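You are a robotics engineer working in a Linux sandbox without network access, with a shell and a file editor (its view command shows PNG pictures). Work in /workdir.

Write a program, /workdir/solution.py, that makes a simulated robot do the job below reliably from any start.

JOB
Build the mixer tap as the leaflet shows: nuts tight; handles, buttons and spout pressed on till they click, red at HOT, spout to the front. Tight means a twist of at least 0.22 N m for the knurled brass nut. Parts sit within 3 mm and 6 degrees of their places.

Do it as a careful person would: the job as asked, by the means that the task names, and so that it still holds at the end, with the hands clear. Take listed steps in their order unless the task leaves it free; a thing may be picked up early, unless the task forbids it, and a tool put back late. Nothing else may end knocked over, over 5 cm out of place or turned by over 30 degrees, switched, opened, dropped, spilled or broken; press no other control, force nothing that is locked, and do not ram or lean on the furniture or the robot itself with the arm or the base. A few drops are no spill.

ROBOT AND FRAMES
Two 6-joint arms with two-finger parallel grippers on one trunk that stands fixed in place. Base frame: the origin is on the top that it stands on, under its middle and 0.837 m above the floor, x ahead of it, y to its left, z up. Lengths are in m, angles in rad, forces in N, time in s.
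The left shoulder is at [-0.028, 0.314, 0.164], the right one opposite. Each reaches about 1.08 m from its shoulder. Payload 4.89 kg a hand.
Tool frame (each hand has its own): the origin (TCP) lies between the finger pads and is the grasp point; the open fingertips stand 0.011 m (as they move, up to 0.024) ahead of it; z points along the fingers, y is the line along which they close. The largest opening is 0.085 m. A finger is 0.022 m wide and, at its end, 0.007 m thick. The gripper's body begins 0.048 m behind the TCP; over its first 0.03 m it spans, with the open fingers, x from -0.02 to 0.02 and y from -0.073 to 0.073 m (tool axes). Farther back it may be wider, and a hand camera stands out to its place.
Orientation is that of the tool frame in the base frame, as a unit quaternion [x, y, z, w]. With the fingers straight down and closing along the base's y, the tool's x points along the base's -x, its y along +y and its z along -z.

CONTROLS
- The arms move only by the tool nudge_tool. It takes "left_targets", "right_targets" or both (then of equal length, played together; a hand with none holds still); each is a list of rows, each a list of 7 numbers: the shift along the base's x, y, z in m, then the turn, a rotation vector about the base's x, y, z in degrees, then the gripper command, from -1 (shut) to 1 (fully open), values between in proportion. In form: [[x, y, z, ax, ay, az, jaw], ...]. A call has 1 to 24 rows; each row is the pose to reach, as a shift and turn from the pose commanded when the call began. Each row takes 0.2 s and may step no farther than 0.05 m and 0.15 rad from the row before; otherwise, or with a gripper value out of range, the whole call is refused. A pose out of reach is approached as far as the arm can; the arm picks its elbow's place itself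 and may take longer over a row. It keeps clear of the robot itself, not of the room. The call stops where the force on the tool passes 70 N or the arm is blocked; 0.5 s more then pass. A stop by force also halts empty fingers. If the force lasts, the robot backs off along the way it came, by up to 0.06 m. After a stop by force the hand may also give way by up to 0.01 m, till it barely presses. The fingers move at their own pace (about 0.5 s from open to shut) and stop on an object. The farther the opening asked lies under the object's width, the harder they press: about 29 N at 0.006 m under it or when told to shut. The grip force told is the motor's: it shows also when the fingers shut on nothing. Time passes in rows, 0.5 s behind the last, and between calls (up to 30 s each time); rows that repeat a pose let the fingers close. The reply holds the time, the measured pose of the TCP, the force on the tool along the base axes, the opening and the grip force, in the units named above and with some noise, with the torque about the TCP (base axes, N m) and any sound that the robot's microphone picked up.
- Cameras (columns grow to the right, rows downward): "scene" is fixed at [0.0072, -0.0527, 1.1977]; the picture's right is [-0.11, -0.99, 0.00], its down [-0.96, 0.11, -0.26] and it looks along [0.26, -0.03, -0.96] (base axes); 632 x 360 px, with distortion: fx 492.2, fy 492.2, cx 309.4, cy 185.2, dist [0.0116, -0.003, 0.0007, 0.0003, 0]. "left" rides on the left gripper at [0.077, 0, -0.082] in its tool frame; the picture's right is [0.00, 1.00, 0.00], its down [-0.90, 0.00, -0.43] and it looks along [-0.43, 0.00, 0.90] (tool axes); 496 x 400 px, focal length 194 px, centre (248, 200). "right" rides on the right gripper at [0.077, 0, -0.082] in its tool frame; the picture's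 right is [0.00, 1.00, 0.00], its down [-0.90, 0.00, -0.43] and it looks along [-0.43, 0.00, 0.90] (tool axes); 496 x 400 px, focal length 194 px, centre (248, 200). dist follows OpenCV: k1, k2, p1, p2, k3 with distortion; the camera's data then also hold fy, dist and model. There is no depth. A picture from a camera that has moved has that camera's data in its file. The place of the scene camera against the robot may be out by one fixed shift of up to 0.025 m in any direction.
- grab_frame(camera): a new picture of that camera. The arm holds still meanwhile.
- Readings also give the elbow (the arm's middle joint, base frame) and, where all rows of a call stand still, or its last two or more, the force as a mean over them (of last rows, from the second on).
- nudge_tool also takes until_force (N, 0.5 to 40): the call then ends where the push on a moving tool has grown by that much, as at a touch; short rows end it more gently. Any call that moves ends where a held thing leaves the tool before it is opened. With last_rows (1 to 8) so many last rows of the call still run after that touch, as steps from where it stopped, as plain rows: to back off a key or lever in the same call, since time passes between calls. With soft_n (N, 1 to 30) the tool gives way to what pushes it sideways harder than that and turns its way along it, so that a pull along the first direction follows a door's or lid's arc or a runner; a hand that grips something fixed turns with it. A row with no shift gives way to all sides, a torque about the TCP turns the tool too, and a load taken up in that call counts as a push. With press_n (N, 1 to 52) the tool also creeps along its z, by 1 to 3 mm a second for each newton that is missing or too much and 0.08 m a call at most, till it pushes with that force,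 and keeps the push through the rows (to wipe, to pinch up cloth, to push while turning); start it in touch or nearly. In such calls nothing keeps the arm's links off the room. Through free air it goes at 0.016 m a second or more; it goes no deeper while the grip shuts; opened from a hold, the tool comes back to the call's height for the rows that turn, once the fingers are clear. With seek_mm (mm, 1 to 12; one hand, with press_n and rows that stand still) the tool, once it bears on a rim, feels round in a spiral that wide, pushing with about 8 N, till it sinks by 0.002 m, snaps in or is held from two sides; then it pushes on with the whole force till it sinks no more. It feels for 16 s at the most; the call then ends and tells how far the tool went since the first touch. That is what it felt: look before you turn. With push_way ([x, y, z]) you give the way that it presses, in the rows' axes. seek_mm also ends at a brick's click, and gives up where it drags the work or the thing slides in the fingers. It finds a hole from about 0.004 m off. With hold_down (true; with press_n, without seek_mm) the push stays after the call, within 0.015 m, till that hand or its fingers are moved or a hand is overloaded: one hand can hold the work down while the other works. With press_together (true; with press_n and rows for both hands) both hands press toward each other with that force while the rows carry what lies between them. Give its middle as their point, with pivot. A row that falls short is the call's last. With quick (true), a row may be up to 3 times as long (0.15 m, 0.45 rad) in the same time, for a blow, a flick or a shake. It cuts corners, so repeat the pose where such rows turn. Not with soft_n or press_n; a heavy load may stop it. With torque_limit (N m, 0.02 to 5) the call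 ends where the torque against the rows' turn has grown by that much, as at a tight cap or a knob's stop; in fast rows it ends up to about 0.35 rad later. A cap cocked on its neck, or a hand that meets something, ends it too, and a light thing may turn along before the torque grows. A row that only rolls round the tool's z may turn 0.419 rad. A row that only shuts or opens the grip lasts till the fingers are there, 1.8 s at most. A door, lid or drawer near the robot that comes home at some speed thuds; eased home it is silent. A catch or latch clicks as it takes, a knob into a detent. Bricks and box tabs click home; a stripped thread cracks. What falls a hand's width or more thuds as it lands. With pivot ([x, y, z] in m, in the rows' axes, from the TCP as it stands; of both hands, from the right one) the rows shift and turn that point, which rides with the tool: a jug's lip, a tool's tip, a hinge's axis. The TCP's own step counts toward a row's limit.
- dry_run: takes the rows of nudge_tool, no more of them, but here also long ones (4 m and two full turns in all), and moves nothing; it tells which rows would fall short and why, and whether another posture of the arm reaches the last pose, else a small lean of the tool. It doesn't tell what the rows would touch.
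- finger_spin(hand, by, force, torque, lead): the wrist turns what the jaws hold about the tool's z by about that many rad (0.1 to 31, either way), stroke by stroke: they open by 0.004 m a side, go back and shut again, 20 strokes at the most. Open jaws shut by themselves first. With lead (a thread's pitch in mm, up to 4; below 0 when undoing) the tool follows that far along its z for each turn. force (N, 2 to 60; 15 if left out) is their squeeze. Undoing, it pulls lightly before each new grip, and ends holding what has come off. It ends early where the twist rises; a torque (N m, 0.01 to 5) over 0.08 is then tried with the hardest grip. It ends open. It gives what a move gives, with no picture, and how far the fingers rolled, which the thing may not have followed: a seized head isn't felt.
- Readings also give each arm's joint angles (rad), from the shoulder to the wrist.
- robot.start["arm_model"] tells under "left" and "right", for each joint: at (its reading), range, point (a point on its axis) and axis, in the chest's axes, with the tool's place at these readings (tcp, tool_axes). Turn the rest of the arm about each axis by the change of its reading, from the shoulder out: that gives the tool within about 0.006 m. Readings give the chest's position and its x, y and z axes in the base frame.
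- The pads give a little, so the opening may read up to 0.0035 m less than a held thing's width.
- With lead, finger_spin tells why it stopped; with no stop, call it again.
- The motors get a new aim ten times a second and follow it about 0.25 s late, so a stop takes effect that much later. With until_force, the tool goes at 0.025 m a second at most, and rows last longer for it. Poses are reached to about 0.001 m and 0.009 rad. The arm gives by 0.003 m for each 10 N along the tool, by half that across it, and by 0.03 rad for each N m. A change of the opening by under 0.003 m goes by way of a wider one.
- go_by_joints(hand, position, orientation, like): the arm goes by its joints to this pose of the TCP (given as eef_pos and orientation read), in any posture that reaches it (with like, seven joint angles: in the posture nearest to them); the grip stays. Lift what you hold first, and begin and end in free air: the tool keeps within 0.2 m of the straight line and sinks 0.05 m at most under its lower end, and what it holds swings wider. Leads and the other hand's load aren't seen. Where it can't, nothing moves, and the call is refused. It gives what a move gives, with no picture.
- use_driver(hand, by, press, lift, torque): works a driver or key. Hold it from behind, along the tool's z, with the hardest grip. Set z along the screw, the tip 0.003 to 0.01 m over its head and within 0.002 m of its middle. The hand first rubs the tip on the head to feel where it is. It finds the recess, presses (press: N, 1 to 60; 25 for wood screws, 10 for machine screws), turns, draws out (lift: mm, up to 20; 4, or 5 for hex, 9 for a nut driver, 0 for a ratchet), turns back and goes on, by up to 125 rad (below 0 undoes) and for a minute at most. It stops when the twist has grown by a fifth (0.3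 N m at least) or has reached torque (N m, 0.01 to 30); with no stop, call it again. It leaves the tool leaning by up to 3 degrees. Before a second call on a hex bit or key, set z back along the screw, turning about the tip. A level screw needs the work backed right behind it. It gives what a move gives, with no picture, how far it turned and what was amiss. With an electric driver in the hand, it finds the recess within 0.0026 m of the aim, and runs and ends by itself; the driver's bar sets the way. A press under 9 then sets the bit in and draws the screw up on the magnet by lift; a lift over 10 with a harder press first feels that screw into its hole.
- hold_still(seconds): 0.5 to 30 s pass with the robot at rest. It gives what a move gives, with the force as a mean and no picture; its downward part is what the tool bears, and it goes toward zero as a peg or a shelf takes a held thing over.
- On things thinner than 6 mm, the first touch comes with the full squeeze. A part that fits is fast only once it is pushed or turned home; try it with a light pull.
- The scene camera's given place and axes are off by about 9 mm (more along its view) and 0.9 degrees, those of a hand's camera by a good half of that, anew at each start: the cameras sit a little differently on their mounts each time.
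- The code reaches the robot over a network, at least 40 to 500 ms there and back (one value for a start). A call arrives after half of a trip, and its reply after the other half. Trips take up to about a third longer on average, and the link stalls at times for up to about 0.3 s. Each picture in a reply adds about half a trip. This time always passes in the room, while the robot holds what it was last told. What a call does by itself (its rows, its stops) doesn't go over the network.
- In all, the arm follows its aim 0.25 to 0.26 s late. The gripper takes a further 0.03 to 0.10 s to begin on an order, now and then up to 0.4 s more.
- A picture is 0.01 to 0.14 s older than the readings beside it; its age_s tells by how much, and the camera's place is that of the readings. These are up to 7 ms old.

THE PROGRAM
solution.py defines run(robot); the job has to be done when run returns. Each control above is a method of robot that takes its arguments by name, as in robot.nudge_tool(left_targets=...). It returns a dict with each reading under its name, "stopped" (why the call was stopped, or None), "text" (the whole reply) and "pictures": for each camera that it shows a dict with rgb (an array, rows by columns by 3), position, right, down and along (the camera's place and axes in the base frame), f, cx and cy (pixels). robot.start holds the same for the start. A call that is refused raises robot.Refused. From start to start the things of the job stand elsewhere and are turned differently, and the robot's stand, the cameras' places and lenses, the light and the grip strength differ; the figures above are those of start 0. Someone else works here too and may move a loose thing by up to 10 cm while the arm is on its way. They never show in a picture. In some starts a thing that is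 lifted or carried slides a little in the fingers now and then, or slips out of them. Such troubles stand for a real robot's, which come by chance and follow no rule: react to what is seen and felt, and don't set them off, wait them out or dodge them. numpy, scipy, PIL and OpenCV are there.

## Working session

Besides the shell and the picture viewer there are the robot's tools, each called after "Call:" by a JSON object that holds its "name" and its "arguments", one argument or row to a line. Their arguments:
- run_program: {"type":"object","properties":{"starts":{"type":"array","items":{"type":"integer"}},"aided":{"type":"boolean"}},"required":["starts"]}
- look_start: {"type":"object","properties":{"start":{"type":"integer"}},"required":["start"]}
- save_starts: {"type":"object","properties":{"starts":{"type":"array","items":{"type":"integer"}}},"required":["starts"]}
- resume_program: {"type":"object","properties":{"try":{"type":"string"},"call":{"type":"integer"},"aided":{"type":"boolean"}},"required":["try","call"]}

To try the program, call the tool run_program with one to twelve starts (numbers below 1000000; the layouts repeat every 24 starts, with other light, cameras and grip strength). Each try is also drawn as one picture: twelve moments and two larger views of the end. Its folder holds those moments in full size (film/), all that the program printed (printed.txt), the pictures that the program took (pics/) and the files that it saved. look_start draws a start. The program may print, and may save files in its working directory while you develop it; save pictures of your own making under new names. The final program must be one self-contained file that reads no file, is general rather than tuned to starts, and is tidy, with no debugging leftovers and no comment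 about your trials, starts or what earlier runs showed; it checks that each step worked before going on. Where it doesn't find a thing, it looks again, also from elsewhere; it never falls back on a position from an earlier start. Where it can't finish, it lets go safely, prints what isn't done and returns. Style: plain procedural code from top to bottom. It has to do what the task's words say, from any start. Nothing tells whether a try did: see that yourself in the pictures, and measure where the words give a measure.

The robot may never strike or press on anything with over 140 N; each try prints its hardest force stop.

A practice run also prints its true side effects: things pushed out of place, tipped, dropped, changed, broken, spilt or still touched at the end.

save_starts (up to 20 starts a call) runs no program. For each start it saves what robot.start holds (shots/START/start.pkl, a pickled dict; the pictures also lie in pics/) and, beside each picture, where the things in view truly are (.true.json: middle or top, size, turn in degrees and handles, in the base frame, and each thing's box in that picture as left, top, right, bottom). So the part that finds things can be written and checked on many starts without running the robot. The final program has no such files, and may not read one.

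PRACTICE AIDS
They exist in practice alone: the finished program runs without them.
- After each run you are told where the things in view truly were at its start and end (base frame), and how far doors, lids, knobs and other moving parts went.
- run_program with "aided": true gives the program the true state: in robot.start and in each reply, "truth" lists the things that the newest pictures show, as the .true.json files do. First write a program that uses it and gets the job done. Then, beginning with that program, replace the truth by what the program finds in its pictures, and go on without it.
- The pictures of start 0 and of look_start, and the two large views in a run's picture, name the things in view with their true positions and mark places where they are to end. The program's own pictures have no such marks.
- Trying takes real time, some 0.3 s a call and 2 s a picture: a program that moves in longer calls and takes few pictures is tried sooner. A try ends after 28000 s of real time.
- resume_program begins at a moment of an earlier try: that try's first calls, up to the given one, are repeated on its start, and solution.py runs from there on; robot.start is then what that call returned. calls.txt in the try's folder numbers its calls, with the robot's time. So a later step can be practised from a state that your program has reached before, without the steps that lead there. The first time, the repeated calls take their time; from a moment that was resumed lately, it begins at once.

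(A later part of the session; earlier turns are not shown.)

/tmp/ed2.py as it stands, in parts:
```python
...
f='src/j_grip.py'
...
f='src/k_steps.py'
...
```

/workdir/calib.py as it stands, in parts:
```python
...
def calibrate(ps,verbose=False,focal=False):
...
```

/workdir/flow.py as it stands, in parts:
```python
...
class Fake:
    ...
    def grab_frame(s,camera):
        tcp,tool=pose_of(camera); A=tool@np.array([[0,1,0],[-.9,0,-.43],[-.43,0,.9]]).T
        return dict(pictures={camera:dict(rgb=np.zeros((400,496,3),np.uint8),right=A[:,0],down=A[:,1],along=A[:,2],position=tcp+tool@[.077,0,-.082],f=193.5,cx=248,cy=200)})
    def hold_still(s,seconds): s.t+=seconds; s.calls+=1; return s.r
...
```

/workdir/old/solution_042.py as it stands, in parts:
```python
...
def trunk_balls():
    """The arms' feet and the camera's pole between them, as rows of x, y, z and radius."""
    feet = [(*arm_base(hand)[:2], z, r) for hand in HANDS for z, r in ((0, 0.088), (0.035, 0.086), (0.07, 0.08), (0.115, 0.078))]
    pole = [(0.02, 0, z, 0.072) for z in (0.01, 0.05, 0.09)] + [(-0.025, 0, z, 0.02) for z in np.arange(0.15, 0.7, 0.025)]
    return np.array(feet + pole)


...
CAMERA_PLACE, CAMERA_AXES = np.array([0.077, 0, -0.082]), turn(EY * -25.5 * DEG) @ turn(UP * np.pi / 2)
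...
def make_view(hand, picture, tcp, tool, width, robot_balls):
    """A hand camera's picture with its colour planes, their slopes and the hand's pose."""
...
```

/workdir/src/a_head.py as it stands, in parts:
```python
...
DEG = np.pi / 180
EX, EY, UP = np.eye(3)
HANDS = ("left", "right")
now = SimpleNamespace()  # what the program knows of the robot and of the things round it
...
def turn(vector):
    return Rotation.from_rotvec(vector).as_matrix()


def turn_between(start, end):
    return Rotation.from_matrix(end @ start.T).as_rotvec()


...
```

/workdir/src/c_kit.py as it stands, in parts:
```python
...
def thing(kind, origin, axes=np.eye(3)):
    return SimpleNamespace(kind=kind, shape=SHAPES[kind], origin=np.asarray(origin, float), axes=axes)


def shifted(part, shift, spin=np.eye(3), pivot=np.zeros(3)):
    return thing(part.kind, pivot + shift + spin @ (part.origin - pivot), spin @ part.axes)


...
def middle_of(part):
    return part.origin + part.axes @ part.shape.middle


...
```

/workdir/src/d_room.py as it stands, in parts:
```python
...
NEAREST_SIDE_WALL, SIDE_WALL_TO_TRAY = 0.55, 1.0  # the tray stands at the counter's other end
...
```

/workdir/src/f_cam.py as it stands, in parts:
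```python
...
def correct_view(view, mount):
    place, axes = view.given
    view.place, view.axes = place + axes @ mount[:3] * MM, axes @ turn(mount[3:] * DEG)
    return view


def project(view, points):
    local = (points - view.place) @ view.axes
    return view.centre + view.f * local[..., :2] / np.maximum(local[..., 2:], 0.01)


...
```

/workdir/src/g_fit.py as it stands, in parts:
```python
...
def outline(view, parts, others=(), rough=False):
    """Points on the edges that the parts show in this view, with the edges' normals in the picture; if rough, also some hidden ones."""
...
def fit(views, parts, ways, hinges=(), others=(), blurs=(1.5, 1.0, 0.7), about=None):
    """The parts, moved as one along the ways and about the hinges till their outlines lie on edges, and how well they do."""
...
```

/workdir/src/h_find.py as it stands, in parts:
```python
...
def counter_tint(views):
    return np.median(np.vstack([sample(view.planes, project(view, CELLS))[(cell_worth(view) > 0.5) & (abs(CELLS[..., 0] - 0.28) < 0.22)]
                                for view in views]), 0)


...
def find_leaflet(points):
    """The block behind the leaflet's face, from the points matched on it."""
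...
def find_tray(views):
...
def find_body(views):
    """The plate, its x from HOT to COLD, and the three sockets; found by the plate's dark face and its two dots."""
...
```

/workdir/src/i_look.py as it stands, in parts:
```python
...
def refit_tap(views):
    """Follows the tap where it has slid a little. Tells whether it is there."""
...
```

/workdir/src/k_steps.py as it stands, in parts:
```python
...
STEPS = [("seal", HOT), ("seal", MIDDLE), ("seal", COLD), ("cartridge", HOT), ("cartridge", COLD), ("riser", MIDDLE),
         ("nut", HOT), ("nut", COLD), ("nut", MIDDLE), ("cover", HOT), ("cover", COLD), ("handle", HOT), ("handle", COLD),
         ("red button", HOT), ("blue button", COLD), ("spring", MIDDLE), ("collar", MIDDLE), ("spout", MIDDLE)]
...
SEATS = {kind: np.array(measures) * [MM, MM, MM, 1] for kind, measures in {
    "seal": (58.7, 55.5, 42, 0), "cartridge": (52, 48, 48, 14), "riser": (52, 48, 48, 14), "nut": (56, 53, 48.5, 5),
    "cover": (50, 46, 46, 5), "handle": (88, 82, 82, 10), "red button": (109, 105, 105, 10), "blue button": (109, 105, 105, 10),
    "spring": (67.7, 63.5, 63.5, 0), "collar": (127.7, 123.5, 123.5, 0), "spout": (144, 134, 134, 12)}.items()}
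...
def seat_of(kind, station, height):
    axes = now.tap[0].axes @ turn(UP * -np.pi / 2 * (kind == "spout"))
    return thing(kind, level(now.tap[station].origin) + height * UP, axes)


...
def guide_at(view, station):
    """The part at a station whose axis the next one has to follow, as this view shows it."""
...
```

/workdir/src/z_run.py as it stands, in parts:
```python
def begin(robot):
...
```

View /workdir/v/e8283.png

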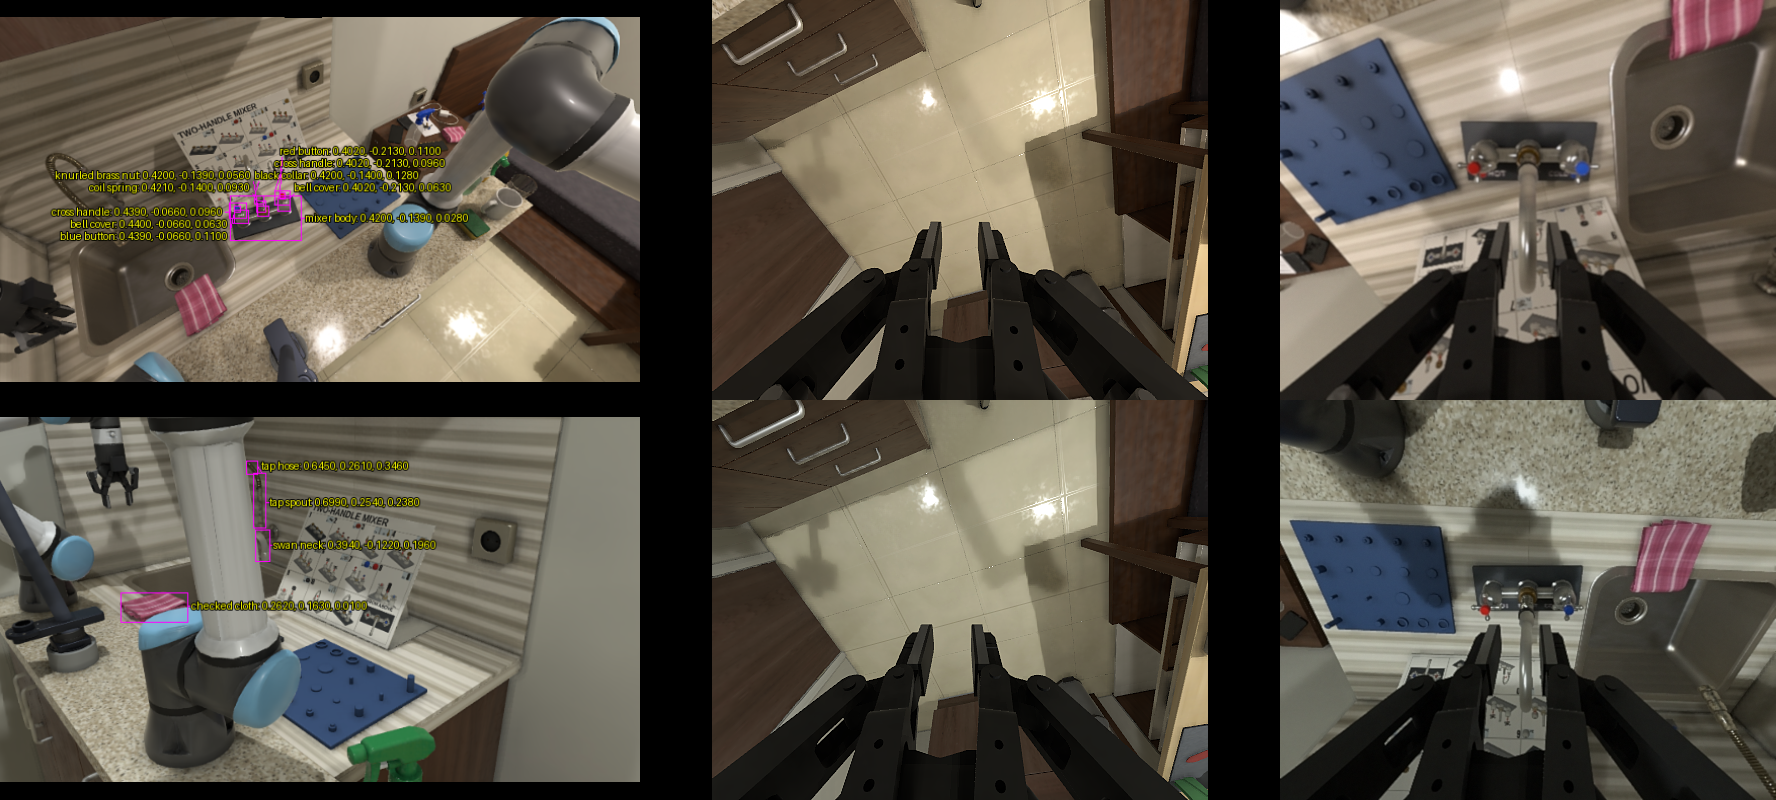

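```bash
cd /workdir; cat src/e_move.py src/i_look.py
```

```text
# ---------------------------------------------------------------- moving

PARKED = {"left": joints_for("left", np.array([0.27, 0.33, 0.28]), pointing(-90 * DEG)),
          "right": np.array([-2.9, 0.1, 1.5, 1.6, np.pi / 2, 0])}
GIVE = 0.0003  # how far the arm yields to a newton along the tool
DOWN = [0, 0, -1]


def call(name, **arguments):
    try:
        reply = getattr(now.robot, name)(**arguments)
    except now.robot.Refused as refusal:
        raise Trouble(f"the robot refused a move: {refusal}")
    if "left_eef_pos" in reply:
        now.reading = reply
    for sound in re.findall("snap|click|pop", str(reply.get("heard"))):
        now.clicks, now.clicked = now.clicks + (-1 if sound == "pop" else 1), now.clicked or sound != "pop"
    return reply


def pose_of(hand):
    return np.array(now.reading[hand + "_eef_pos"]), Rotation.from_quat(now.reading[hand + "_orientation"]).as_matrix()


def joints_of(hand):
    return np.delete(now.reading[hand + "_joint angles"], 2)


def width_of(hand):
    return float(np.clip(now.reading[hand + "_grip_width"], 0, FULL_OPENING))


def held_part(hand):
    tcp, tool = pose_of(hand)
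    return shifted(now.load, tcp, tool)


def rows_for(hand, path):
    start, axes = now.aim[hand]
    jaw = now.jaw[hand] / FULL_OPENING * 2 - 1
    return {hand + "_targets": [np.concatenate([tcp - start, turn_between(axes, tool) / DEG, [jaw]]).tolist() for tcp, tool in path]}


def force_on(hand):
    return np.array(now.reading[hand + "_wrist_force"])


def toward(start, end, share):
    return start[0] + (end[0] - start[0]) * share, turn(turn_between(start[1], end[1]) * share) @ start[1]


def aim_after(hand, path, arrived, options):
    """The pose that the robot now aims at. It isn't told, so in free air the reckoning is drawn toward the readings."""
    (tcp, tool), force = pose_of(hand), force_on(hand)
    if "press_n" in options:
        return level(path[-1][0]) + (tcp - GIVE * force) * UP, path[-1][1]
    if arrived:
        share = 0.35 if length(tcp - path[-1][0]) < 0.0018 else 0.7
        return toward(path[-1], (tcp, tool), share * (length(force) < 2.5 and "torque_limit" not in options))
    if "until_force" in options:
        way = path[-1][0] - now.aim[hand][0]
        return toward(now.aim[hand], path[-1], dot(tcp - now.aim[hand][0], way) / (dot(way, way) + 1e-12))
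    return tcp, tool


def is_at(hand, pose):
    tcp, tool = pose_of(hand)
    return length(tcp - pose[0]) < 0.006 and length(turn_between(tool, pose[1])) < 0.06


def check_grip(hand, reply):
    """Raises Trouble where the load is gone, or where the fingers have closed on a thinner part of it, by which it hangs."""
    (tcp, tool), kind = pose_of(hand), now.load.kind
    if width_of(hand) < 0.0025 or "left the tool" in str(reply["stopped"]):
        now.load, now.lost_at = None, level(tcp)
        raise Trouble(f"the {kind} slipped out of the fingers")
    if width_of(hand) < now.plan.least_width:
        now.load, now.plan.least_width, now.plan.to_seat = shifted(now.load, -tool[2] * 0.7 * now.load.shape.height), 0, False
        raise Trouble(f"the {kind} has slid in the fingers")


def play(hand, path, **options):
    """Takes the tool through these poses. Tells whether it came to the last one."""
    while path:
        near = list(itertools.takewhile(lambda pose: length(turn_between(now.aim[hand][1], pose[1])) < 2.15, path[:24]))
        reply = call("nudge_tool", **rows_for(hand, near), **options)
        if not (options or reply["stopped"] or is_at(hand, near[-1])):
            call("hold_still", seconds=1.0)
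        arrived = not reply["stopped"] and is_at(hand, near[-1])
        now.aim[hand] = aim_after(hand, near, arrived, options)
        if now.load:
            check_grip(hand, reply)
        if not arrived:
            return False
        path = path[len(near):]
    return True


def straight(hand, tcp, tool=None, step=0.04, **options):
    start = now.aim[hand]
    end = tcp, start[1] if tool is None else tool
    count = max(1, int(np.ceil(max(length(tcp - start[0]) / step, length(turn_between(start[1], end[1])) / 0.12))))
    return play(hand, [toward(start, end, k / count) for k in range(1, count + 1)], **options)


def stay(hand, rows=1, **options):
    return play(hand, [now.aim[hand]] * rows, **options)


def press(hand, push, pose=None):
    play(hand, [pose or now.aim[hand]] * 6, press_n=float(push), push_way=DOWN)


def ease_off(hand):
    """Shifts the aim till the hand bears on nothing."""
    straight(hand, now.aim[hand][0] + GIVE * force_on(hand) * [0.5, 0.5, 1])


def set_jaw(hand, width):
    now.jaw[hand] = min(width, FULL_OPENING)
    stay(hand, 2)


def between(hand, stops, step, turn_step):
    """Postures from stop to stop, evenly by the joints, with the tool going no more than a step each time."""
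    postures = [stops[0]]
    for start, end in zip(stops, stops[1:]):
        tcp, tool = tool_pose(hand, np.linspace(start, end, 9))
        turns = Rotation.from_matrix(tool[1:] @ tool[:-1].transpose(0, 2, 1)).magnitude()
        count = int(np.ceil(8 * max(length(np.diff(tcp, axis=0)).max() / step, turns.max() / turn_step) - 0.02))
        postures += list(np.linspace(start, end, count + 1)[1:])
    return np.array(postures)


def lowest_clear(hand, tcp, tool):
    """The lowest place, at or over this one, from which the hand can travel; else the one with the most room."""
    places = tcp + np.arange(0, 0.24, 0.008)[:, None] * UP
    postures = joints_for(hand, places, np.broadcast_to(tool, (len(places), 3, 3)))
    postures = postures[np.cumsum(np.isnan(postures[:, 0])) == 0]
    if not len(postures):
        return tcp
    gaps = travel_gaps(hand, postures)
    return places[(gaps.min(0) - (gaps[:-1] < 0).any(0)).argmax()]


def at_height(hand, joints, height):
    tcp, tool = tool_pose(hand, joints)
    moved = joints_for(hand, level(tcp) + max(height, tcp[2]) * UP, tool)
    return joints if np.isnan(moved[0]) else moved


def low_ways(hand, start, goal, needed):
    """Ways from the start to the goal that rise only where something asks for it, the lowest first."""
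    tcps, tools = tool_pose(hand, between(hand, [start, goal], 0.024, 0.11))
    bow, ways = np.sin(np.linspace(0, np.pi, len(tcps)))[:, None] * unit(np.cross(UP, tcps[-1] - tcps[0])), []
    for bulge in (0, 0.05, -0.05):
        places, low = level(tcps) + bulge * bow + tcps[[0, -1], 2].min() * UP, np.ones(len(tcps), bool)
        while low.any() and places[:, 2].max() < 0.4:
            postures = joints_for(hand, places[low], tools[low])
            low[low] = np.isnan(postures[:, 0]) | (travel_gaps(hand, np.nan_to_num(postures)) < needed + 0.002).any(0)
            places[low, 2] += 0.01
        places[:, 2] = (places[:, 2] - np.maximum(cdist(level(places), level(places)) - 0.03, 0)).max(1)
        postures = joints_for(hand, places, tools)
        if not low.any() and (abs(np.diff(postures, axis=0)) < 0.6).all():
            ways.append((places[:, 2].mean() + 0.1 * abs(bulge), [start, *postures, goal]))
    return [stops for _, stops in sorted(ways, key=lambda way: way[0])]


def high_ways(hand, start, goal):
    """Ways from the start to the goal: straight ones from low to high, then by turns roundabout ones and ones with the arm drawn in."""
    least, chance = min(tool_pose(hand, joints)[0][2] for joints in (start, goal)), np.random.default_rng(0)
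    for attempt in range(160):
        roundabout = attempt > 10
        height = chance.uniform(least, 0.34) if roundabout else least + 0.025 * attempt
        ends = np.array([at_height(hand, joints, height) for joints in (start, goal)])
        if roundabout and attempt % 2:
            middles, shoulder = ends + chance.uniform(0, 0.4, (2, 1)) * (ends[::-1] - ends), chance.uniform(-0.7, 0.1)
            middles[:, 1:5] = shoulder, np.pi / 2 - shoulder, np.pi / 2, np.pi / 2
        else:
            aside = roundabout * chance.normal(0, [0.2, 0.15, 0.2, 0.2, 0.1, 0.6])
            middles = [at_height(hand, np.clip(ends.mean(0) + aside, JOINT_LOW + 0.01, JOINT_HIGH - 0.01), height)]
        yield [start, ends[0], *middles, ends[1], goal]


def route(hand, start, goal):
    """Postures to pass on a clear way from the start to the goal. A load is carried low, so that it would not fall far."""
    ample = travel_gaps(hand, np.array([start, goal])).min(1, keepdims=True) - 0.003
    for needed in (ample, np.minimum(ample, 0.005)):
        for stops in itertools.chain(low_ways(hand, start, goal, needed) if now.load else [], high_ways(hand, start, goal)):
            if all((travel_gaps(hand, between(hand, stops, step, step * 9)) >= needed).all() for step in (0.05, 0.013)):
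                return stops
    raise Trouble(f"there is no clear way for the {hand} arm")


def lift_clear(hand):
    tcp, tool = now.aim[hand]
    top = lowest_clear(hand, tcp, tool)
    if top[2] > tcp[2]:
        straight(hand, top, step=0.025)


def travel(hand, goal):
    lift_clear(hand)
    start = joints_for(hand, *now.aim[hand])
    stops = route(hand, joints_of(hand) if np.isnan(start[0]) else start, goal)
    if not play(hand, list(zip(*tool_pose(hand, between(hand, stops, 0.036 if now.load else 0.044, 0.12)[1:])))):
        raise Trouble(f"the {hand} arm was held up on its way")


def go(hand, tcp, tool):
    """Takes the hand to this pose, or as near over it as it can travel."""
    if now.busy != hand:
        park(other(hand))
        now.busy = hand
    top = lowest_clear(hand, tcp, tool)
    goal = joints_for(hand, top, tool)
    if np.isnan(goal[0]) or travel_gaps(hand, goal[None])[:-1].min() < 0:
        raise Trouble(f"the {hand} arm does not get there")
    travel(hand, goal)


def home_in(hand, tcp, tool):
    """Aims at a pose close by again and again, till the hand rests in it as nearly as the arm's play allows."""
    for _ in range(4):
        play(hand, [(tcp, tool)] * 2)
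        if length((pose_of(hand)[0] - tcp) * [1, 1, 0.4]) < 0.0005:
            return


def come_down(hand, tcp, tool):
    """Lowers the hand to this pose, feeling for things in the way."""
    for above in (0.009, 0):
        if not straight(hand, tcp + above * UP, tool, step=0.004, until_force=5):
            raise Trouble("something is in the way of the hand")
    home_in(hand, tcp, tool)


def park(hand):
    goal = PARKED[hand].copy()
    if hand == "right":
        goal[5] = np.clip(joints_of(hand)[5], -2.5, 2.5)
    if abs(joints_of(hand) - goal).max() > 0.1:
        travel(hand, goal)


# ---------------------------------------------------------------- keeping track of things

def loose(kind):
    return [part for part in now.loose if part.kind == kind]


def missing(kind):
    """How many parts of this kind are still to be fitted and have no known place."""
    wanted = sum(step[0] == kind for step in STEPS)
    return wanted - sum(part.kind == kind for part in things() + [now.load] * bool(now.load))


def moved_with(parts, before, after):
    return [shifted(part, after.origin - before.origin, after.axes @ before.axes.T, before.origin) for part in parts]


def refit_tap(views):
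    """Follows the tap where it has slid a little. Tells whether it is there."""
    tap = slide(views, now.tap, [EX, EY], 0.005)
    tap, score = fit(views, tap, [EX, EY], [UP], blurs=(2, 1, 0.7))
    if score > 0.4:
        now.tap = tap
    return score > 0.4


def refit_tray(views):
    """Follows the tray, and what lies on it, where it has clearly slid. Tells whether it is there."""
    before = fit(views, [now.tray], [], blurs=(0.7,))[1]
    (tray,), score = fit(views, slide(views, [now.tray], [EX, EY], 0.008), [EX, EY], [UP], blurs=(3, 1.5, 1, 0.7))
    if score > max(before + 0.08, 0.3):
        now.loose = [moved_with([part], now.tray, tray)[0] if on_slab(now.tray, middle_of(part)) else part for part in now.loose]
        now.tray = tray
    return max(before, score) > 0.3


def take_stock(views, bar, place=None):
    """Measures anew the loose parts that the views show, all or those near a place, and takes in missing ones that are surer than the bar.

    Away from the place the bar is higher. Gives the hunches: what looks like a missing part, but not surely enough.
    """
    def is_near(part):
        return place is None or length(level(middle_of(part) - place)) < 0.1

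    sight, hunches = sum(cell_worth(view) for view in views), []
    for part in now.loose:
        middle = middle_of(part)
        if at_cells(sight, middle[None])[0] > 1.2 and is_near(part):
            now.loose, near = without(now.loose, part), best_views(views, middle)
            sure, part = likeliest_rest(near, *measure(near, part, things()))
            now.loose += [part] * bool(sure > 0.9)
    open_top = (room_gap(CELLS + 0.01 * UP) > 0) & (length(CELLS[..., None, :] - trunk_balls()[[0, 4, 8], :3]).min(-1) > 0.08)
    for kind in filter(missing, RESTS):
        found = [(sure - (bar if is_near(part) else 1.2), part) for sure, part in find_parts(views, kind, missing(kind), (sight > 0.3) & open_top)]
        found.sort(key=lambda pair: -pair[0])
        now.loose += [part for surplus, part in found if surplus > 0][:missing(kind)]
        hunches += [part for surplus, part in found if surplus <= 0][:3]
    return hunches


def survey(earlier=()):
    """Looks over the whole top with both hands' cameras, then closely at each hunch.

    The first time, it also finds how the cameras sit, and the leaflet.
    """
    views = {hand: look_over(hand) for hand in ([now.busy] if now.load else ["right", "left"])}
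    if not now.tint:
        points, tint = [], {}
        for hand in HANDS:
            now.mount[hand], matched = calibrate(views[hand])
            tint[hand] = counter_tint([correct_view(view, now.mount[hand]) for view in views[hand]])
            points.append(matched)
        now.tint, now.leaflet = tint, find_leaflet(np.vstack(points))
    views = sum(views.values(), list(earlier))
    if not now.tray or not refit_tray(views):
        now.tray = find_tray(views)
    if not now.tap:
        now.side_wall = max(NEAREST_SIDE_WALL, min(now.tray.origin[1], now.leaflet[0][1] - 0.2) + SIDE_WALL_TO_TRAY)
        now.tap = find_body(views)
    elif not refit_tap(best_views(views, now.tap[0].origin)):
        now.tap = moved_with(now.tap, now.tap[0], find_body(views)[0])
    for hunch in take_stock(views, 1.0):
        close = views_round(middle_of(hunch)) if missing(hunch.kind) else []
        if close:
            take_stock(close, 0.9, middle_of(hunch))


def look_again(place, views):
    """Takes stock of a place by these views of it; if a thing is then missing, looks over the whole top."""
    near = lambda part, reach: length(level(part.origin - place)) < reach
    if views and (not near(now.tray, 0.2) or refit_tray(views)) and (not near(now.tap[0], 0.15) or refit_tap(views)):
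        take_stock(views, 0.97, place)
        if not any(map(missing, RESTS)):
            return
    survey(views)


def view_from(hand, tcp, tool):
    """A view from this pose, or from as near over it as there is room."""
    go(hand, tcp, tool)
    return take_view(hand)


def views_from(hand, tcp, tool):
    """The view from this pose in a list, which is empty if the hand does not get there."""
    try:
        return [view_from(hand, tcp, tool)]
    except Trouble:
        lift_clear(now.busy)
        return []


def views_round(place, count=4):
    """Views of a place from several sides, by whichever hand gets there."""
    views, yaws = [], bearing(now.aim[now.busy][1][:, 0]) + np.pi + np.array([0, 90, 180, 270, 45, 135, 225, 315]) * DEG
    for hand, (back, height), yaw in itertools.product([now.busy] + [other(now.busy)] * (not now.load), [(0.04, 0.15), (0.09, 0.2)], yaws):
        tcp, tool = level(place) - back * heading(yaw) + max(height, place[2] + 0.08) * UP, pointing(yaw)
        joints = joints_for(hand, tcp, tool)[None]
        if len(views) < count and joints[0, 2] > 0.6 and room_for(hand, joints, FULL_OPENING, [])[0] > 0.015:
            views += views_from(hand, tcp, tool)
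    return views
```

```bash
cd /workdir; cat > solution.py <<'E'
import pickle
def run(robot):
    r = robot.hold_still(seconds=0.5)
    p = robot.grab_frame(camera="right")
    s = robot.grab_frame(camera="scene")
    pickle.dump((robot.start, r, p, s), open("dump.pkl", "wb"))
    print({k: v for k, v in r.items() if k.startswith("right_")})
    for t in p.get("truth") or []:
        print(t)
E
```

```text
(no output)
```

Call:
{"name": "resume_program", "arguments": {
  "try": "043_start1095",
  "call": 918,
  "aided": true
}}

```text
start 1095: the program ran to its end; ended at 1978 s after 3 calls; force stops 0; side effects: mixer neck is still touched; picture: runs/044_start1095/film.png
truly, at the start (base frame, m): mixer body middle [0.287, -0.129, 0.028], turned -98.0 degrees; orange seal middle [0.247, -0.335, 0.022], turned -90.0 degrees; orange seal middle [0.247, -0.395, 0.022], turned -90.0 degrees; orange seal middle [0.247, -0.455, 0.022], turned -90.0 degrees; valve cartridge middle [0.188, -0.289, 0.026], turned -57.0 degrees; bell cover middle [0.502, -0.36, 0.017], turned -63.0 degrees; valve cartridge middle [0.488, -0.517, 0.027], turned 93.0 degrees; bell cover middle [0.186, -0.477, 0.017], turned 131.0 degrees; riser pipe middle [0.442, -0.43, 0.061], turned -90.0 degrees; coil spring middle [0.31, -0.486, 0.04], turned 65.0 degrees; black collar middle [0.205, -0.396, 0.011], turned 53.0 degrees; knurled brass nut middle [0.497, -0.463, 0.007], turned 63.0 degrees; knurled brass nut middle [0.459, -0.208, 0.007], turned -141.0 degrees; knurled brass nut middle [0.347, -0.633, 0.007], turned 88.0 degrees; cross handle middle [0.377, -0.491, 0.025], turned -90.0 degrees; red button middle [0.247, -0.515, 0.024], turned -90.0 degrees
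truly, at the end (base frame, m): mixer body middle [0.285, -0.13, 0.028], turned -98.0 degrees; bell cover middle [0.296, -0.054, 0.063], turned -18.0 degrees; valve cartridge middle [0.275, -0.205, 0.074], turned 141.0 degrees; bell cover middle [0.275, -0.204, 0.063], turned 97.0 degrees; riser pipe middle [0.286, -0.129, 0.099], turned -30.0 degrees; coil spring middle [0.287, -0.13, 0.093], turned 148.0 degrees; black collar middle [0.287, -0.129, 0.128], turned 66.0 degrees; knurled brass nut middle [0.296, -0.055, 0.056], turned 111.0 degrees; knurled brass nut middle [0.275, -0.205, 0.056], turned -143.0 degrees; knurled brass nut middle [0.285, -0.13, 0.056], turned 160.0 degrees; cross handle middle [0.296, -0.055, 0.096], turned -7.0 degrees; red button middle [0.296, -0.055, 0.11], turned -45.0 degrees; cross handle middle [0.275, -0.205, 0.096], turned -8.0 degrees; blue button middle [0.275, -0.205, 0.11], turned -13.0 degrees; swan neck middle [0.287, -0.147, 0.183], turned -85.0 degrees; tap nozzle middle [0.541, 0.268, 0.211], turned to -0.0 degrees (shut 0.0, open 28.0)
truly, parts that move: tap nozzle turns from 0 (shut) to 28 (open) degrees: -0 at the start, -0 to -0 on the way, -0 at the end
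0.02, -0.07, -0.04], 'right_grip_width': 0.0161, 'right_gripper_force': 23.4, 'right_joint angles': [0.482, -0.293, 0.0, 2.08, 1.792, 1.571, 0.614], 'right_elbow': [-0.0516, -0.4696, 0.5686]}
{'name': 'mixer body', 'centre': [0.285, -0.13, 0.028], 'size': [0.24, 0.11, 0.056], 'yaw': -98.0, 'tilt': 0, 'foot_top_z': [0.0, 0.056]}
{'name': 'orange seal', 'centre': [0.296, -0.054, 0.045], 'size': [0.018, 0.018, 0.006], 'yaw': -78.0, 'tilt': 0, 'foot_top_z': [0.042, 0.048]}
{'name': 'orange seal', 'centre': [0.286, -0.13, 0.045], 'size': [0.018, 0.018, 0.006], 'yaw': -55.0, 'tilt': 0, 'foot_top_z': [0.042, 0.048]}
{'name': 'valve cartridge', 'centre': [0.296, -0.055, 0.074], 'size': [0.025, 0.025, 0.052], 'yaw': -42.0, 'tilt': 0, 'foot_top_z': [0.048, 0.101]}
{'name': 'bell cover', 'centre': [0.296, -0.054, 0.063], 'size': [0.044, 0.044, 0.034], 'yaw': -18.0, 'tilt': 0, 'foot_top_z': [0.046, 0.08]}
{'name': 'valve cartridge', 'centre': [0.275, -0.205, 0.074], 'size': [0.025, 0.025, 0.052], 'yaw': 141.0, 'tilt': 0, 'foot_top_z': [0.048, 0.101]}
{'name': 'bell cover', 'centre': [0.275, -0.204, 0.063], 'size': [0.044, 0.044, 0.034], 'yaw': 97.0, 'tilt': 0, 'foot_top_z': [0.046, 0.08]}
{'name': 'riser pipe', 'centre': [0.286, -0.129, 0.099], 'size': [0.025, 0.025, 0.102], 'yaw': -30.0, 'tilt': 0, 'foot_top_z': [0.048, 0.15]}
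{'name': 'coil spring', 'centre': [0.287, -0.13, 0.093], 'size': [0.026, 0.024, 0.06], 'yaw': 148.0, 'tilt': 0, 'foot_top_z': [0.063, 0.123]}
{'name': 'black collar', 'centre': [0.287, -0.129, 0.128], 'size': [0.029, 0.028, 0.01], 'yaw': 66.0, 'tilt': 0, 'foot_top_z': [0.123, 0.133]}
{'name': 'knurled brass nut', 'centre': [0.296, -0.055, 0.056], 'size': [0.036, 0.036, 0.015], 'yaw': 111.0, 'tilt': 0, 'foot_top_z': [0.048, 0.063]}
{'name': 'knurled brass nut', 'centre': [0.275, -0.205, 0.056], 'size': [0.036, 0.036, 0.015], 'yaw': -143.0, 'tilt': 0, 'foot_top_z': [0.048, 0.063]}
{'name': 'knurled brass nut', 'centre': [0.285, -0.13, 0.056], 'size': [0.036, 0.036, 0.015], 'yaw': 160.0, 'tilt': 0, 'foot_top_z': [0.048, 0.063]}
{'name': 'cross handle', 'centre': [0.296, -0.055, 0.096], 'size': [0.057, 0.057, 0.029], 'yaw': -7.0, 'tilt': 0, 'foot_top_z': [0.081, 0.11]}
{'name': 'red button', 'centre': [0.296, -0.055, 0.11], 'size': [0.018, 0.018, 0.01], 'yaw': -45.0, 'tilt': 0, 'foot_top_z': [0.105, 0.116]}
{'name': 'cross handle', 'centre': [0.275, -0.205, 0.096], 'size': [0.057, 0.057, 0.029], 'yaw': -8.0, 'tilt': 0, 'foot_top_z': [0.081, 0.11]}
```

```bash
cd /workdir; cp old/solution_042.py solution.py; cat > t100.py <<'E'
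import pickle, json, os, numpy as np, cv2
from PIL import Image
import solution as S
from solution import *
np.set_printoptions(precision=4, suppress=True, linewidth=200)
st,r,p,s=pickle.load(open('runs/044_start1095/dump.pkl','rb'))
print([t for t in p['truth'] if 'swan' in t['name']], r['right_eef_pos'], r['right_orientation'])
d='runs/043_start1095/pics'
fs=sorted([f for f in os.listdir(d) if f.endswith('png')],key=lambda f:int(f.split('_')[0]))
print(fs[:40])
def load(f,width=0.085):
    j=json.load(open(d+'/'+f[:-3]+'json')); j['rgb']=np.array(Image.open(d+'/'+f).convert('RGB'))
    A=np.array([j['right'],j['down'],j['along']]).T
    u,_,vt=np.linalg.svd(A); tool=u@vt@CAMERA_AXES.T; tcp=np.array(j['position'])-tool@CAMERA_PLACE
    hand=f.split('_')[1][:-4]
    return make_view(hand,j,tcp,tool,width,trunk_balls()[:11]-[0,0,0,0.016])
v=load('983_right.png'); print(v.tcp, Rotation.from_matrix(v.tool).as_quat())
E
python3 t100.py; grep -n "def look_over" -A22 src/h_find.py; grep -n "def find_body" -A22 src/h_find.py; sed -n 18,32p src/h_find.py; grep -n "def measure" -A60 src/h_find.py
```

```text
[] [0.3179, -0.1339, 0.2446] [0.067, 0.998, 0.001, 0.001]
['000_scene.png', '000_left.png', '000_right.png', '006_right.png', '010_right.png', '014_right.png', '018_right.png', '022_right.png', '026_right.png', '030_right.png', '034_right.png', '038_right.png', '041_right.png', '048_left.png', '052_left.png', '056_left.png', '059_left.png', '063_left.png', '067_left.png', '071_left.png', '075_left.png', '090_left.png', '103_left.png', '107_left.png', '119_left.png', '134_left.png', '138_left.png', '152_left.png', '167_left.png', '170_left.png', '184_left.png', '200_left.png', '208_right.png', '226_right.png', '229_right.png', '233_right.png', '236_right.png', '239_right.png',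 '255_right.png', '261_right.png']
[ 0.3176 -0.1341  0.2445] [0.0671 0.9977 0.0015 0.0002]
34:def look_over(hand):
35-    """Views of the whole top; each later round takes them from a little elsewhere."""
36-    views = []
37-    for lookout in LOOKOUTS[hand]:
38-        *tcp, yaw, lean = lookout + now.chance.uniform(-1, 1, 5) * [0.02, 0.02, 0.015, 20, 5] * bool(now.tint)
39-        views += views_from(hand, np.array(tcp), pointing(yaw * DEG, lean * DEG))
40-    return views
41-
42-
43-def likeness(view, colours, kind):
44-    mean, stray = np.float32(COLOURS.get(kind, CHROME))
45-    return np.exp(-0.5 * (((colours - now.tint[view.hand] - mean) / stray) ** 2).sum(-1))
46-
47-
48-def worth(view, points):
49-    """How much a view tells about these places."""
50-    return in_sight(view, points, 0.003) * np.clip(1 - (length(points - view.place) / 0.6) ** 2, 0, 1)
51-
52-
53-def cell_worth(view):
54-    if view.cells is None:
55-        view.cells = cv2.resize(worth(view, CELLS[::4, ::4] + 0.015 * UP), CELLS.shape[1::-1])
56-    return view.cells
113:def find_body(views):
114-    """The plate, its x from HOT to COLD, and the three sockets; found by the plate's dark face and its two dots."""
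115-    red, blue, dark = (colour_map(views, kind, 0.013) for kind in ("red dot", "blue button", "plate"))
116-    face = np.array([(x, y, 0) for x in np.linspace(-0.11, 0.11, 12) for y in (-0.05, 0.046)])
117-    spins = turn(np.arange(0, 360, 1.5)[:, None] * DEG * UP)
118-    guesses = []
119-    for cell in peaks(cv2.GaussianBlur(red, (0, 0), 1.5), 40):
120-        centres = CELLS[cell] - spins @ RED_DOT
121-        scores = at_cells(dark, carried(centres, spins, face)).mean(1) * at_cells(blue, carried(centres, spins, ring(0.004, 0, 5) + BLUE_DOT)).mean(1)
122-        guesses.append((scores.max() * min(red[cell], 0.15), centres[scores.argmax()], spins[scores.argmax()]))
123-    score, centre, axes = max(guesses, key=lambda guess: guess[0], default=(0, None, None))
124-    if score > 0.002:
125-        body, score = fit(best_views(views, centre, 8), body_at(centre, axes), [EX, EY], [UP], blurs=(3, 1.5, 1, 0.7))
126-    if score < 0.3:
127-        raise Trouble("the mixer body is not to be seen")
128-    return body
129-
130-
131-def on_slab(slab, points):
132-    return (abs((points - slab.origin) @ slab.axes)[..., :2] < slab.shape.slab[:2]).all(-1)
133-
134-
135-def ground_height(points):
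           "blue button": ((-0.4, -0.72, -1.15), (0.9, 0.28, 0.3)), "nut": BRASS, "cartridge": BRASS,
           "collar": ((-1.3, -0.03, -0.08), (0.6, 0.2, 0.3)), "tray": ((-0.5, -0.37, -0.58), (0.7, 0.15, 0.2)),
           "plate": ((-0.75, -0.08, -0.15), (0.5, 0.12, 0.15)), "red dot": ((-0.5, 1.5, 0), (0.8, 0.45, 0.3))}

# How each kind of part may rest, likeliest first: its tilt and the step between the headings to try (degrees).
RESTS = {"seal": [(0, 360), (90, 36)], "red button": [(0, 360), (180, 360), (90, 30)], "blue button": [(0, 360), (180, 360), (90, 30)],
         "nut": [(0, 360), (25, 45), (180, 360), (90, 30)], "cartridge": [(0, 360), (101.5, 15), (77.5, 15)],
         "collar": [(0, 360), (25, 45), (90, 36)], "riser": [(0, 360), (93, 8)], "spout": [(0, 10), (92, 10), (-92, 10)],
         "handle": [(0, 52), (49.5, 15), (153, 15)], "spring": [(0, 360), (90, 24)], "cover": [(0, 360), (20, 45), (180, 360), (105, 30)]}
HOLE_SHADE = 0.32
ON_PEDESTALS, REVERSIBLE = ("seal", "red button", "blue button"), ("seal", "collar", "spring")
LEAST_LIKENESS = {"seal": (0.6, 0.4), "red button": (0.6, 0.3), "blue button": (0.5, 0.25), "nut": (0.58, 0.3), "cartridge": (0.45, 0.35),
                  "collar": (0.55, 0.25), "riser": (0.46, 0.35), "spout": (0.45, 0.5), "handle": (0.39, 0.6), "spring": (0.44, 0.65),
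                  "cover": (0.42, 0.7)}  # of a part's edges and of its colour

230:def measure(views, part, others, blurs=(2, 1.5, 1, 0.7)):
231-    """A loose part's pose by the views and how well that fits them; at rest on its support where that fits as well."""
232-    spins, choices = [] if is_round(part) else [part.axes[:, 2]], []
233-    if 45 * DEG < tilt_of(part.axes) < 160 * DEG:
234-        (part,), score = fit(views, [part], [EX, EY], [UP], others, (3, *blurs))
235-        choices.append((score, part))
236-    (free,), score = fit(views, [part], [EX, EY, UP], [*part.axes.T[:2], *spins], others, blurs)
237-    choices.append((score - 0.04, upended(free) if part.kind in REVERSIBLE and free.axes[2, 2] < 0 else free))
238-    if max(abs(part.axes[2, 2]), abs(free.axes[2, 2])) > np.cos(20 * DEG):
239-        axes = turn(UP * bearing(free.axes[:, 0])) if spins else np.eye(3)
240-        origin = level(middle_of(free) - axes @ part.shape.middle)
241-        upright = thing(part.kind, origin + support_height(part.kind, origin) * UP, axes)
242-        choices.append(right_way_up(views, upright, others, blurs[-3:])[::-1])
243-    score, part = max(choices, key=lambda choice: choice[0])
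244-    return part, score
245-
246-
247-def overlap(part, others):
248-    """Whether the part would reach into any of the others."""
249-    points = balls_of([part])[:, :3]
250-    points = np.vstack([points, (points + middle_of(part)) / 2])
251-    return any(inside(other.shape, (points - other.origin) @ other.axes, 0.0015).mean() > 0.04
252-               or other.kind == part.kind and length(middle_of(other) - middle_of(part)) < 0.016 for other in others)
253-
254-
255-def times_doubted(part):
256-    return sum(each.kind == part.kind and length(middle_of(each) - middle_of(part)) < 0.015 for each in now.mirages)
257-
258-
259-def sureness(views, part, score):
260-    """Over 1 where the edges and the colour speak for the part and it can be where it seems to be."""
261-    edges, colour = LEAST_LIKENESS[part.kind]
262-    balls, dots = balls_of([part]), now.tap[0].origin + np.array([RED_DOT, BLUE_DOT]) @ now.tap[0].axes.T
263-    clearances = balls[:, 2] - balls[:, 3] - ground_height(balls[:, :3])
264-    if np.percentile(clearances, 2) < -0.0045 or part.kind in ON_PEDESTALS and length(level(dots - middle_of(part))).min() < 0.008:
265-        return 0.0
266-    floats = clearances.min() > 0.0035 and ball_gap(balls[None, :, :3], balls[:, 3], balls_of(things()))[0] > 0.006
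267-    remote = max(min(length(level(middle_of(part) - slab.origin)) for slab in (now.tray, now.tap[0])) - 0.25, 0)
268-    fell_by_itself = part.kind == "cover" and tilt_of(part.axes) > 45 * DEG and not (now.plan and now.plan.part.kind == "cover")
269-    odds = 0.6 ** floats * 0.78 ** fell_by_itself * 0.85 ** times_doubted(part) * 0.95 ** (tilt_of(part.axes) > 125 * DEG) * (1 - 0.7 * remote)
270-    return odds * score / edges * min(1, colour_match(views, part) / colour) ** 2
271-
272-
273-def candidates(views, kind, count, where, tilt, yaws):
274-    """Likely poses of parts that rest with this tilt and one of these headings, each with its sureness."""
275-    heights = support_height(kind, CELLS)
276-    poses = [resting(kind, tilt * DEG, yaw) for yaw in yaws]
277-    maps, found = np.array([edge_map(views, pose, where, heights) for pose in poses]), []
278-    guesses = [(poses[maps[:, cell[0], cell[1]].argmax()], cell) for cell in peaks(maps.max(0), count + 12, 0.015)]
279-    guesses = [shifted(pose, CELLS[cell] + heights[cell] * UP - level(middle_of(pose))) for pose, cell in guesses]
280-    guesses = [guess for guess in guesses if not overlap(guess, things())
281-               and colour_match(best_views(views, middle_of(guess)), guess) > 0.5 * LEAST_LIKENESS[kind][1]]
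282-    for guess in guesses[:count + 2]:
283-        near = best_views(views, middle_of(guess))
284-        part, score = measure(near, guess, things())
285-        found.append((sureness(near, part, score), part))
286-    return found
287-
288-
289-def find_parts(views, kind, count, where):
290-    """What may be parts of this kind in these cells, each with its sureness, the surest first; the search ends with so many sure ones."""
```

```bash
cd /workdir; cat >> t100.py <<'E'
class R: start=st
begin(R)
vs={'right':[load(f) for f in fs[3:13]],'left':[load(f) for f in fs[13:21]]}
pts=[]
for h in HANDS:
    now.mount[h],m=calibrate(vs[h]); now.tint[h]=counter_tint([correct_view(v,now.mount[h]) for v in vs[h]]); pts.append(m)
now.leaflet=find_leaflet(np.vstack(pts)); views=vs['right']+vs['left']
now.tray=find_tray(views); now.side_wall = max(NEAREST_SIDE_WALL, min(now.tray.origin[1], now.leaflet[0][1] - 0.2) + SIDE_WALL_TO_TRAY)
now.tap=find_body(views)
now.tap+= [seat_of(k,s_,SEATS[k][2]) for k,s_ in STEPS[:-1]]
L=lambda f,w=0.016: correct_view(load(f,w),now.mount['right'])
print('mount',now.mount)
refit_tap([L('1004_right.png')]); print('tap',now.tap[2].origin)
pickle.dump(dict(mount=now.mount,tint=now.tint,leaflet=now.leaflet,side_wall=now.side_wall,tray=(now.tray.origin,now.tray.axes),tap=[(p.kind,p.origin,p.axes) for p in now.tap]),open('st1095.pkl','wb'))
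v=L('1077_right.png'); t0=now.tap
print(refit_tap([v]), now.tap[2].origin-t0[2].origin); g=guide_at(v,2); print('guide top', g.origin+g.axes[:,2]*0.102, 'true ~ .2865 -.1287', v.tcp, v.tool)
now.tap=t0; g=guide_at(v,2); print('guide top', g.origin+g.axes[:,2]*0.102)
for f in ('983_right.png','992_right.png','1004_right.png'):
    g=guide_at(L(f),2); print(f,'guide top', g.origin+g.axes[:,2]*0.102)
def draw(v,f,parts):
    im=cv2.resize(cv2.imread(d+'/'+f),None,fx=2,fy=2,interpolation=cv2.INTER_CUBIC)
    for part,c in parts:
        for q in project(v,outline(v,[part])[0]): cv2.circle(im,tuple(np.rint(q*2+0.5).astype(int).tolist()),1,c,-1)
    return im
ims=[]
import time
for f,h in (('983_right.png',0.075),('1077_right.png',0.07)):
    v=L(f); ax=seat_of('spout',2,0).axes; res=[]; t=time.time()
    pads=v.tcp+0.015*v.tool[:,2]
    for yaw in (-14,0,14):
      for sw in (-14,0,14):
        for dz in (-0.012,0,0.012):
            g=shifted(thing('spout',pads-(h+dz)*UP,ax),np.zeros(3),turn(v.tool[:,1]*sw*DEG)@turn(UP*yaw*DEG),pads)
            (q,),sc=fit([v],[g],[v.tool[:,0],v.tool[:,2]],[EX,EY,UP],blurs=(6,4,3,2,1.5,1,0.7),about=pads)
            res.append((sc,q))
    res.sort(key=lambda a:-a[0]); print(f,time.time()-t)
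    for sc,q in res[:6]: print('%.2f'%sc,q.origin,middle_of(q),turn_between(ax,q.axes)/DEG)
    ims.append(draw(v,f,[(res[0][1],(0,255,0))]+[(p,(0,0,255)) for p in now.tap if p.kind in('riser','collar')]))
cv2.imwrite('v/f1095.png',np.hstack(ims))
E
python3 t100.py | tail -24
```

```text
mount {'left': array([-1.083 ,  0.9729, -6.2213,  0.1678,  0.5309, -0.1311]), 'right': array([ 0.3014,  0.5053,  7.3426, -0.3888, -0.1195,  0.5208])}
tap [ 0.2849 -0.1297 -0.    ]
True [0.0012 0.0008 0.    ]
guide top [ 0.2855 -0.1304  0.15  ] true ~ .2865 -.1287 [ 0.2867 -0.1211  0.2443] [[-0.0718 -0.9906  0.1161]
 [-0.4955  0.1364  0.8578]
 [-0.8656  0.0041 -0.5007]]
guide top [ 0.2856 -0.1304  0.15  ]
983_right.png guide top [ 0.2849 -0.1279  0.15  ]
992_right.png guide top [ 0.285  -0.1282  0.15  ]
1004_right.png guide top [ 0.285  -0.1279  0.15  ]
983_right.png 2.6907434463500977
0.46 [ 0.3547 -0.1395  0.1735] [ 0.2755 -0.1471  0.1815] [-13.9729 -44.2129  19.5239]
0.40 [ 0.3655 -0.1431  0.2534] [ 0.2871 -0.146   0.2378] [-19.5246 -60.3318  14.7387]
0.34 [ 0.3466 -0.1417  0.1937] [ 0.2731 -0.1415  0.2252] [-11.0051 -26.3255  14.2987]
0.34 [ 0.3646 -0.1396  0.163 ] [ 0.2864 -0.1331  0.1472] [ -9.176  -61.0126   3.6428]
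0.32 [ 0.3082 -0.1312  0.1539] [ 0.2647 -0.1393  0.2205] [ 2.7608  6.2396 14.3482]
0.31 [ 0.322  -0.1378  0.1707] [ 0.2673 -0.1401  0.229 ] [-3.7528 -3.3612 14.2797]
1077_right.png 2.314567804336548
0.56 [ 0.2848 -0.0994  0.1718] [ 0.2393 -0.093   0.2372] [-0.3284  4.7756  1.0075]
0.55 [ 0.2848 -0.0997  0.1719] [ 0.2393 -0.093   0.2373] [-0.3891  4.7184  0.848 ]
0.55 [ 0.2846 -0.1025  0.1729] [ 0.2386 -0.0937  0.2378] [-1.151   4.1311 -0.7096]
0.55 [ 0.2846 -0.1031  0.1731] [ 0.2385 -0.0938  0.2379] [-1.3199  4.0358 -0.9644]
0.42 [ 0.2853 -0.0941  0.1703] [ 0.2429 -0.0803  0.2367] [  4.775    4.9911 -14.8724]
0.42 [ 0.2853 -0.0944  0.1704] [ 0.2429 -0.0805  0.2368] [  4.7038   4.9076 -14.9854]
```

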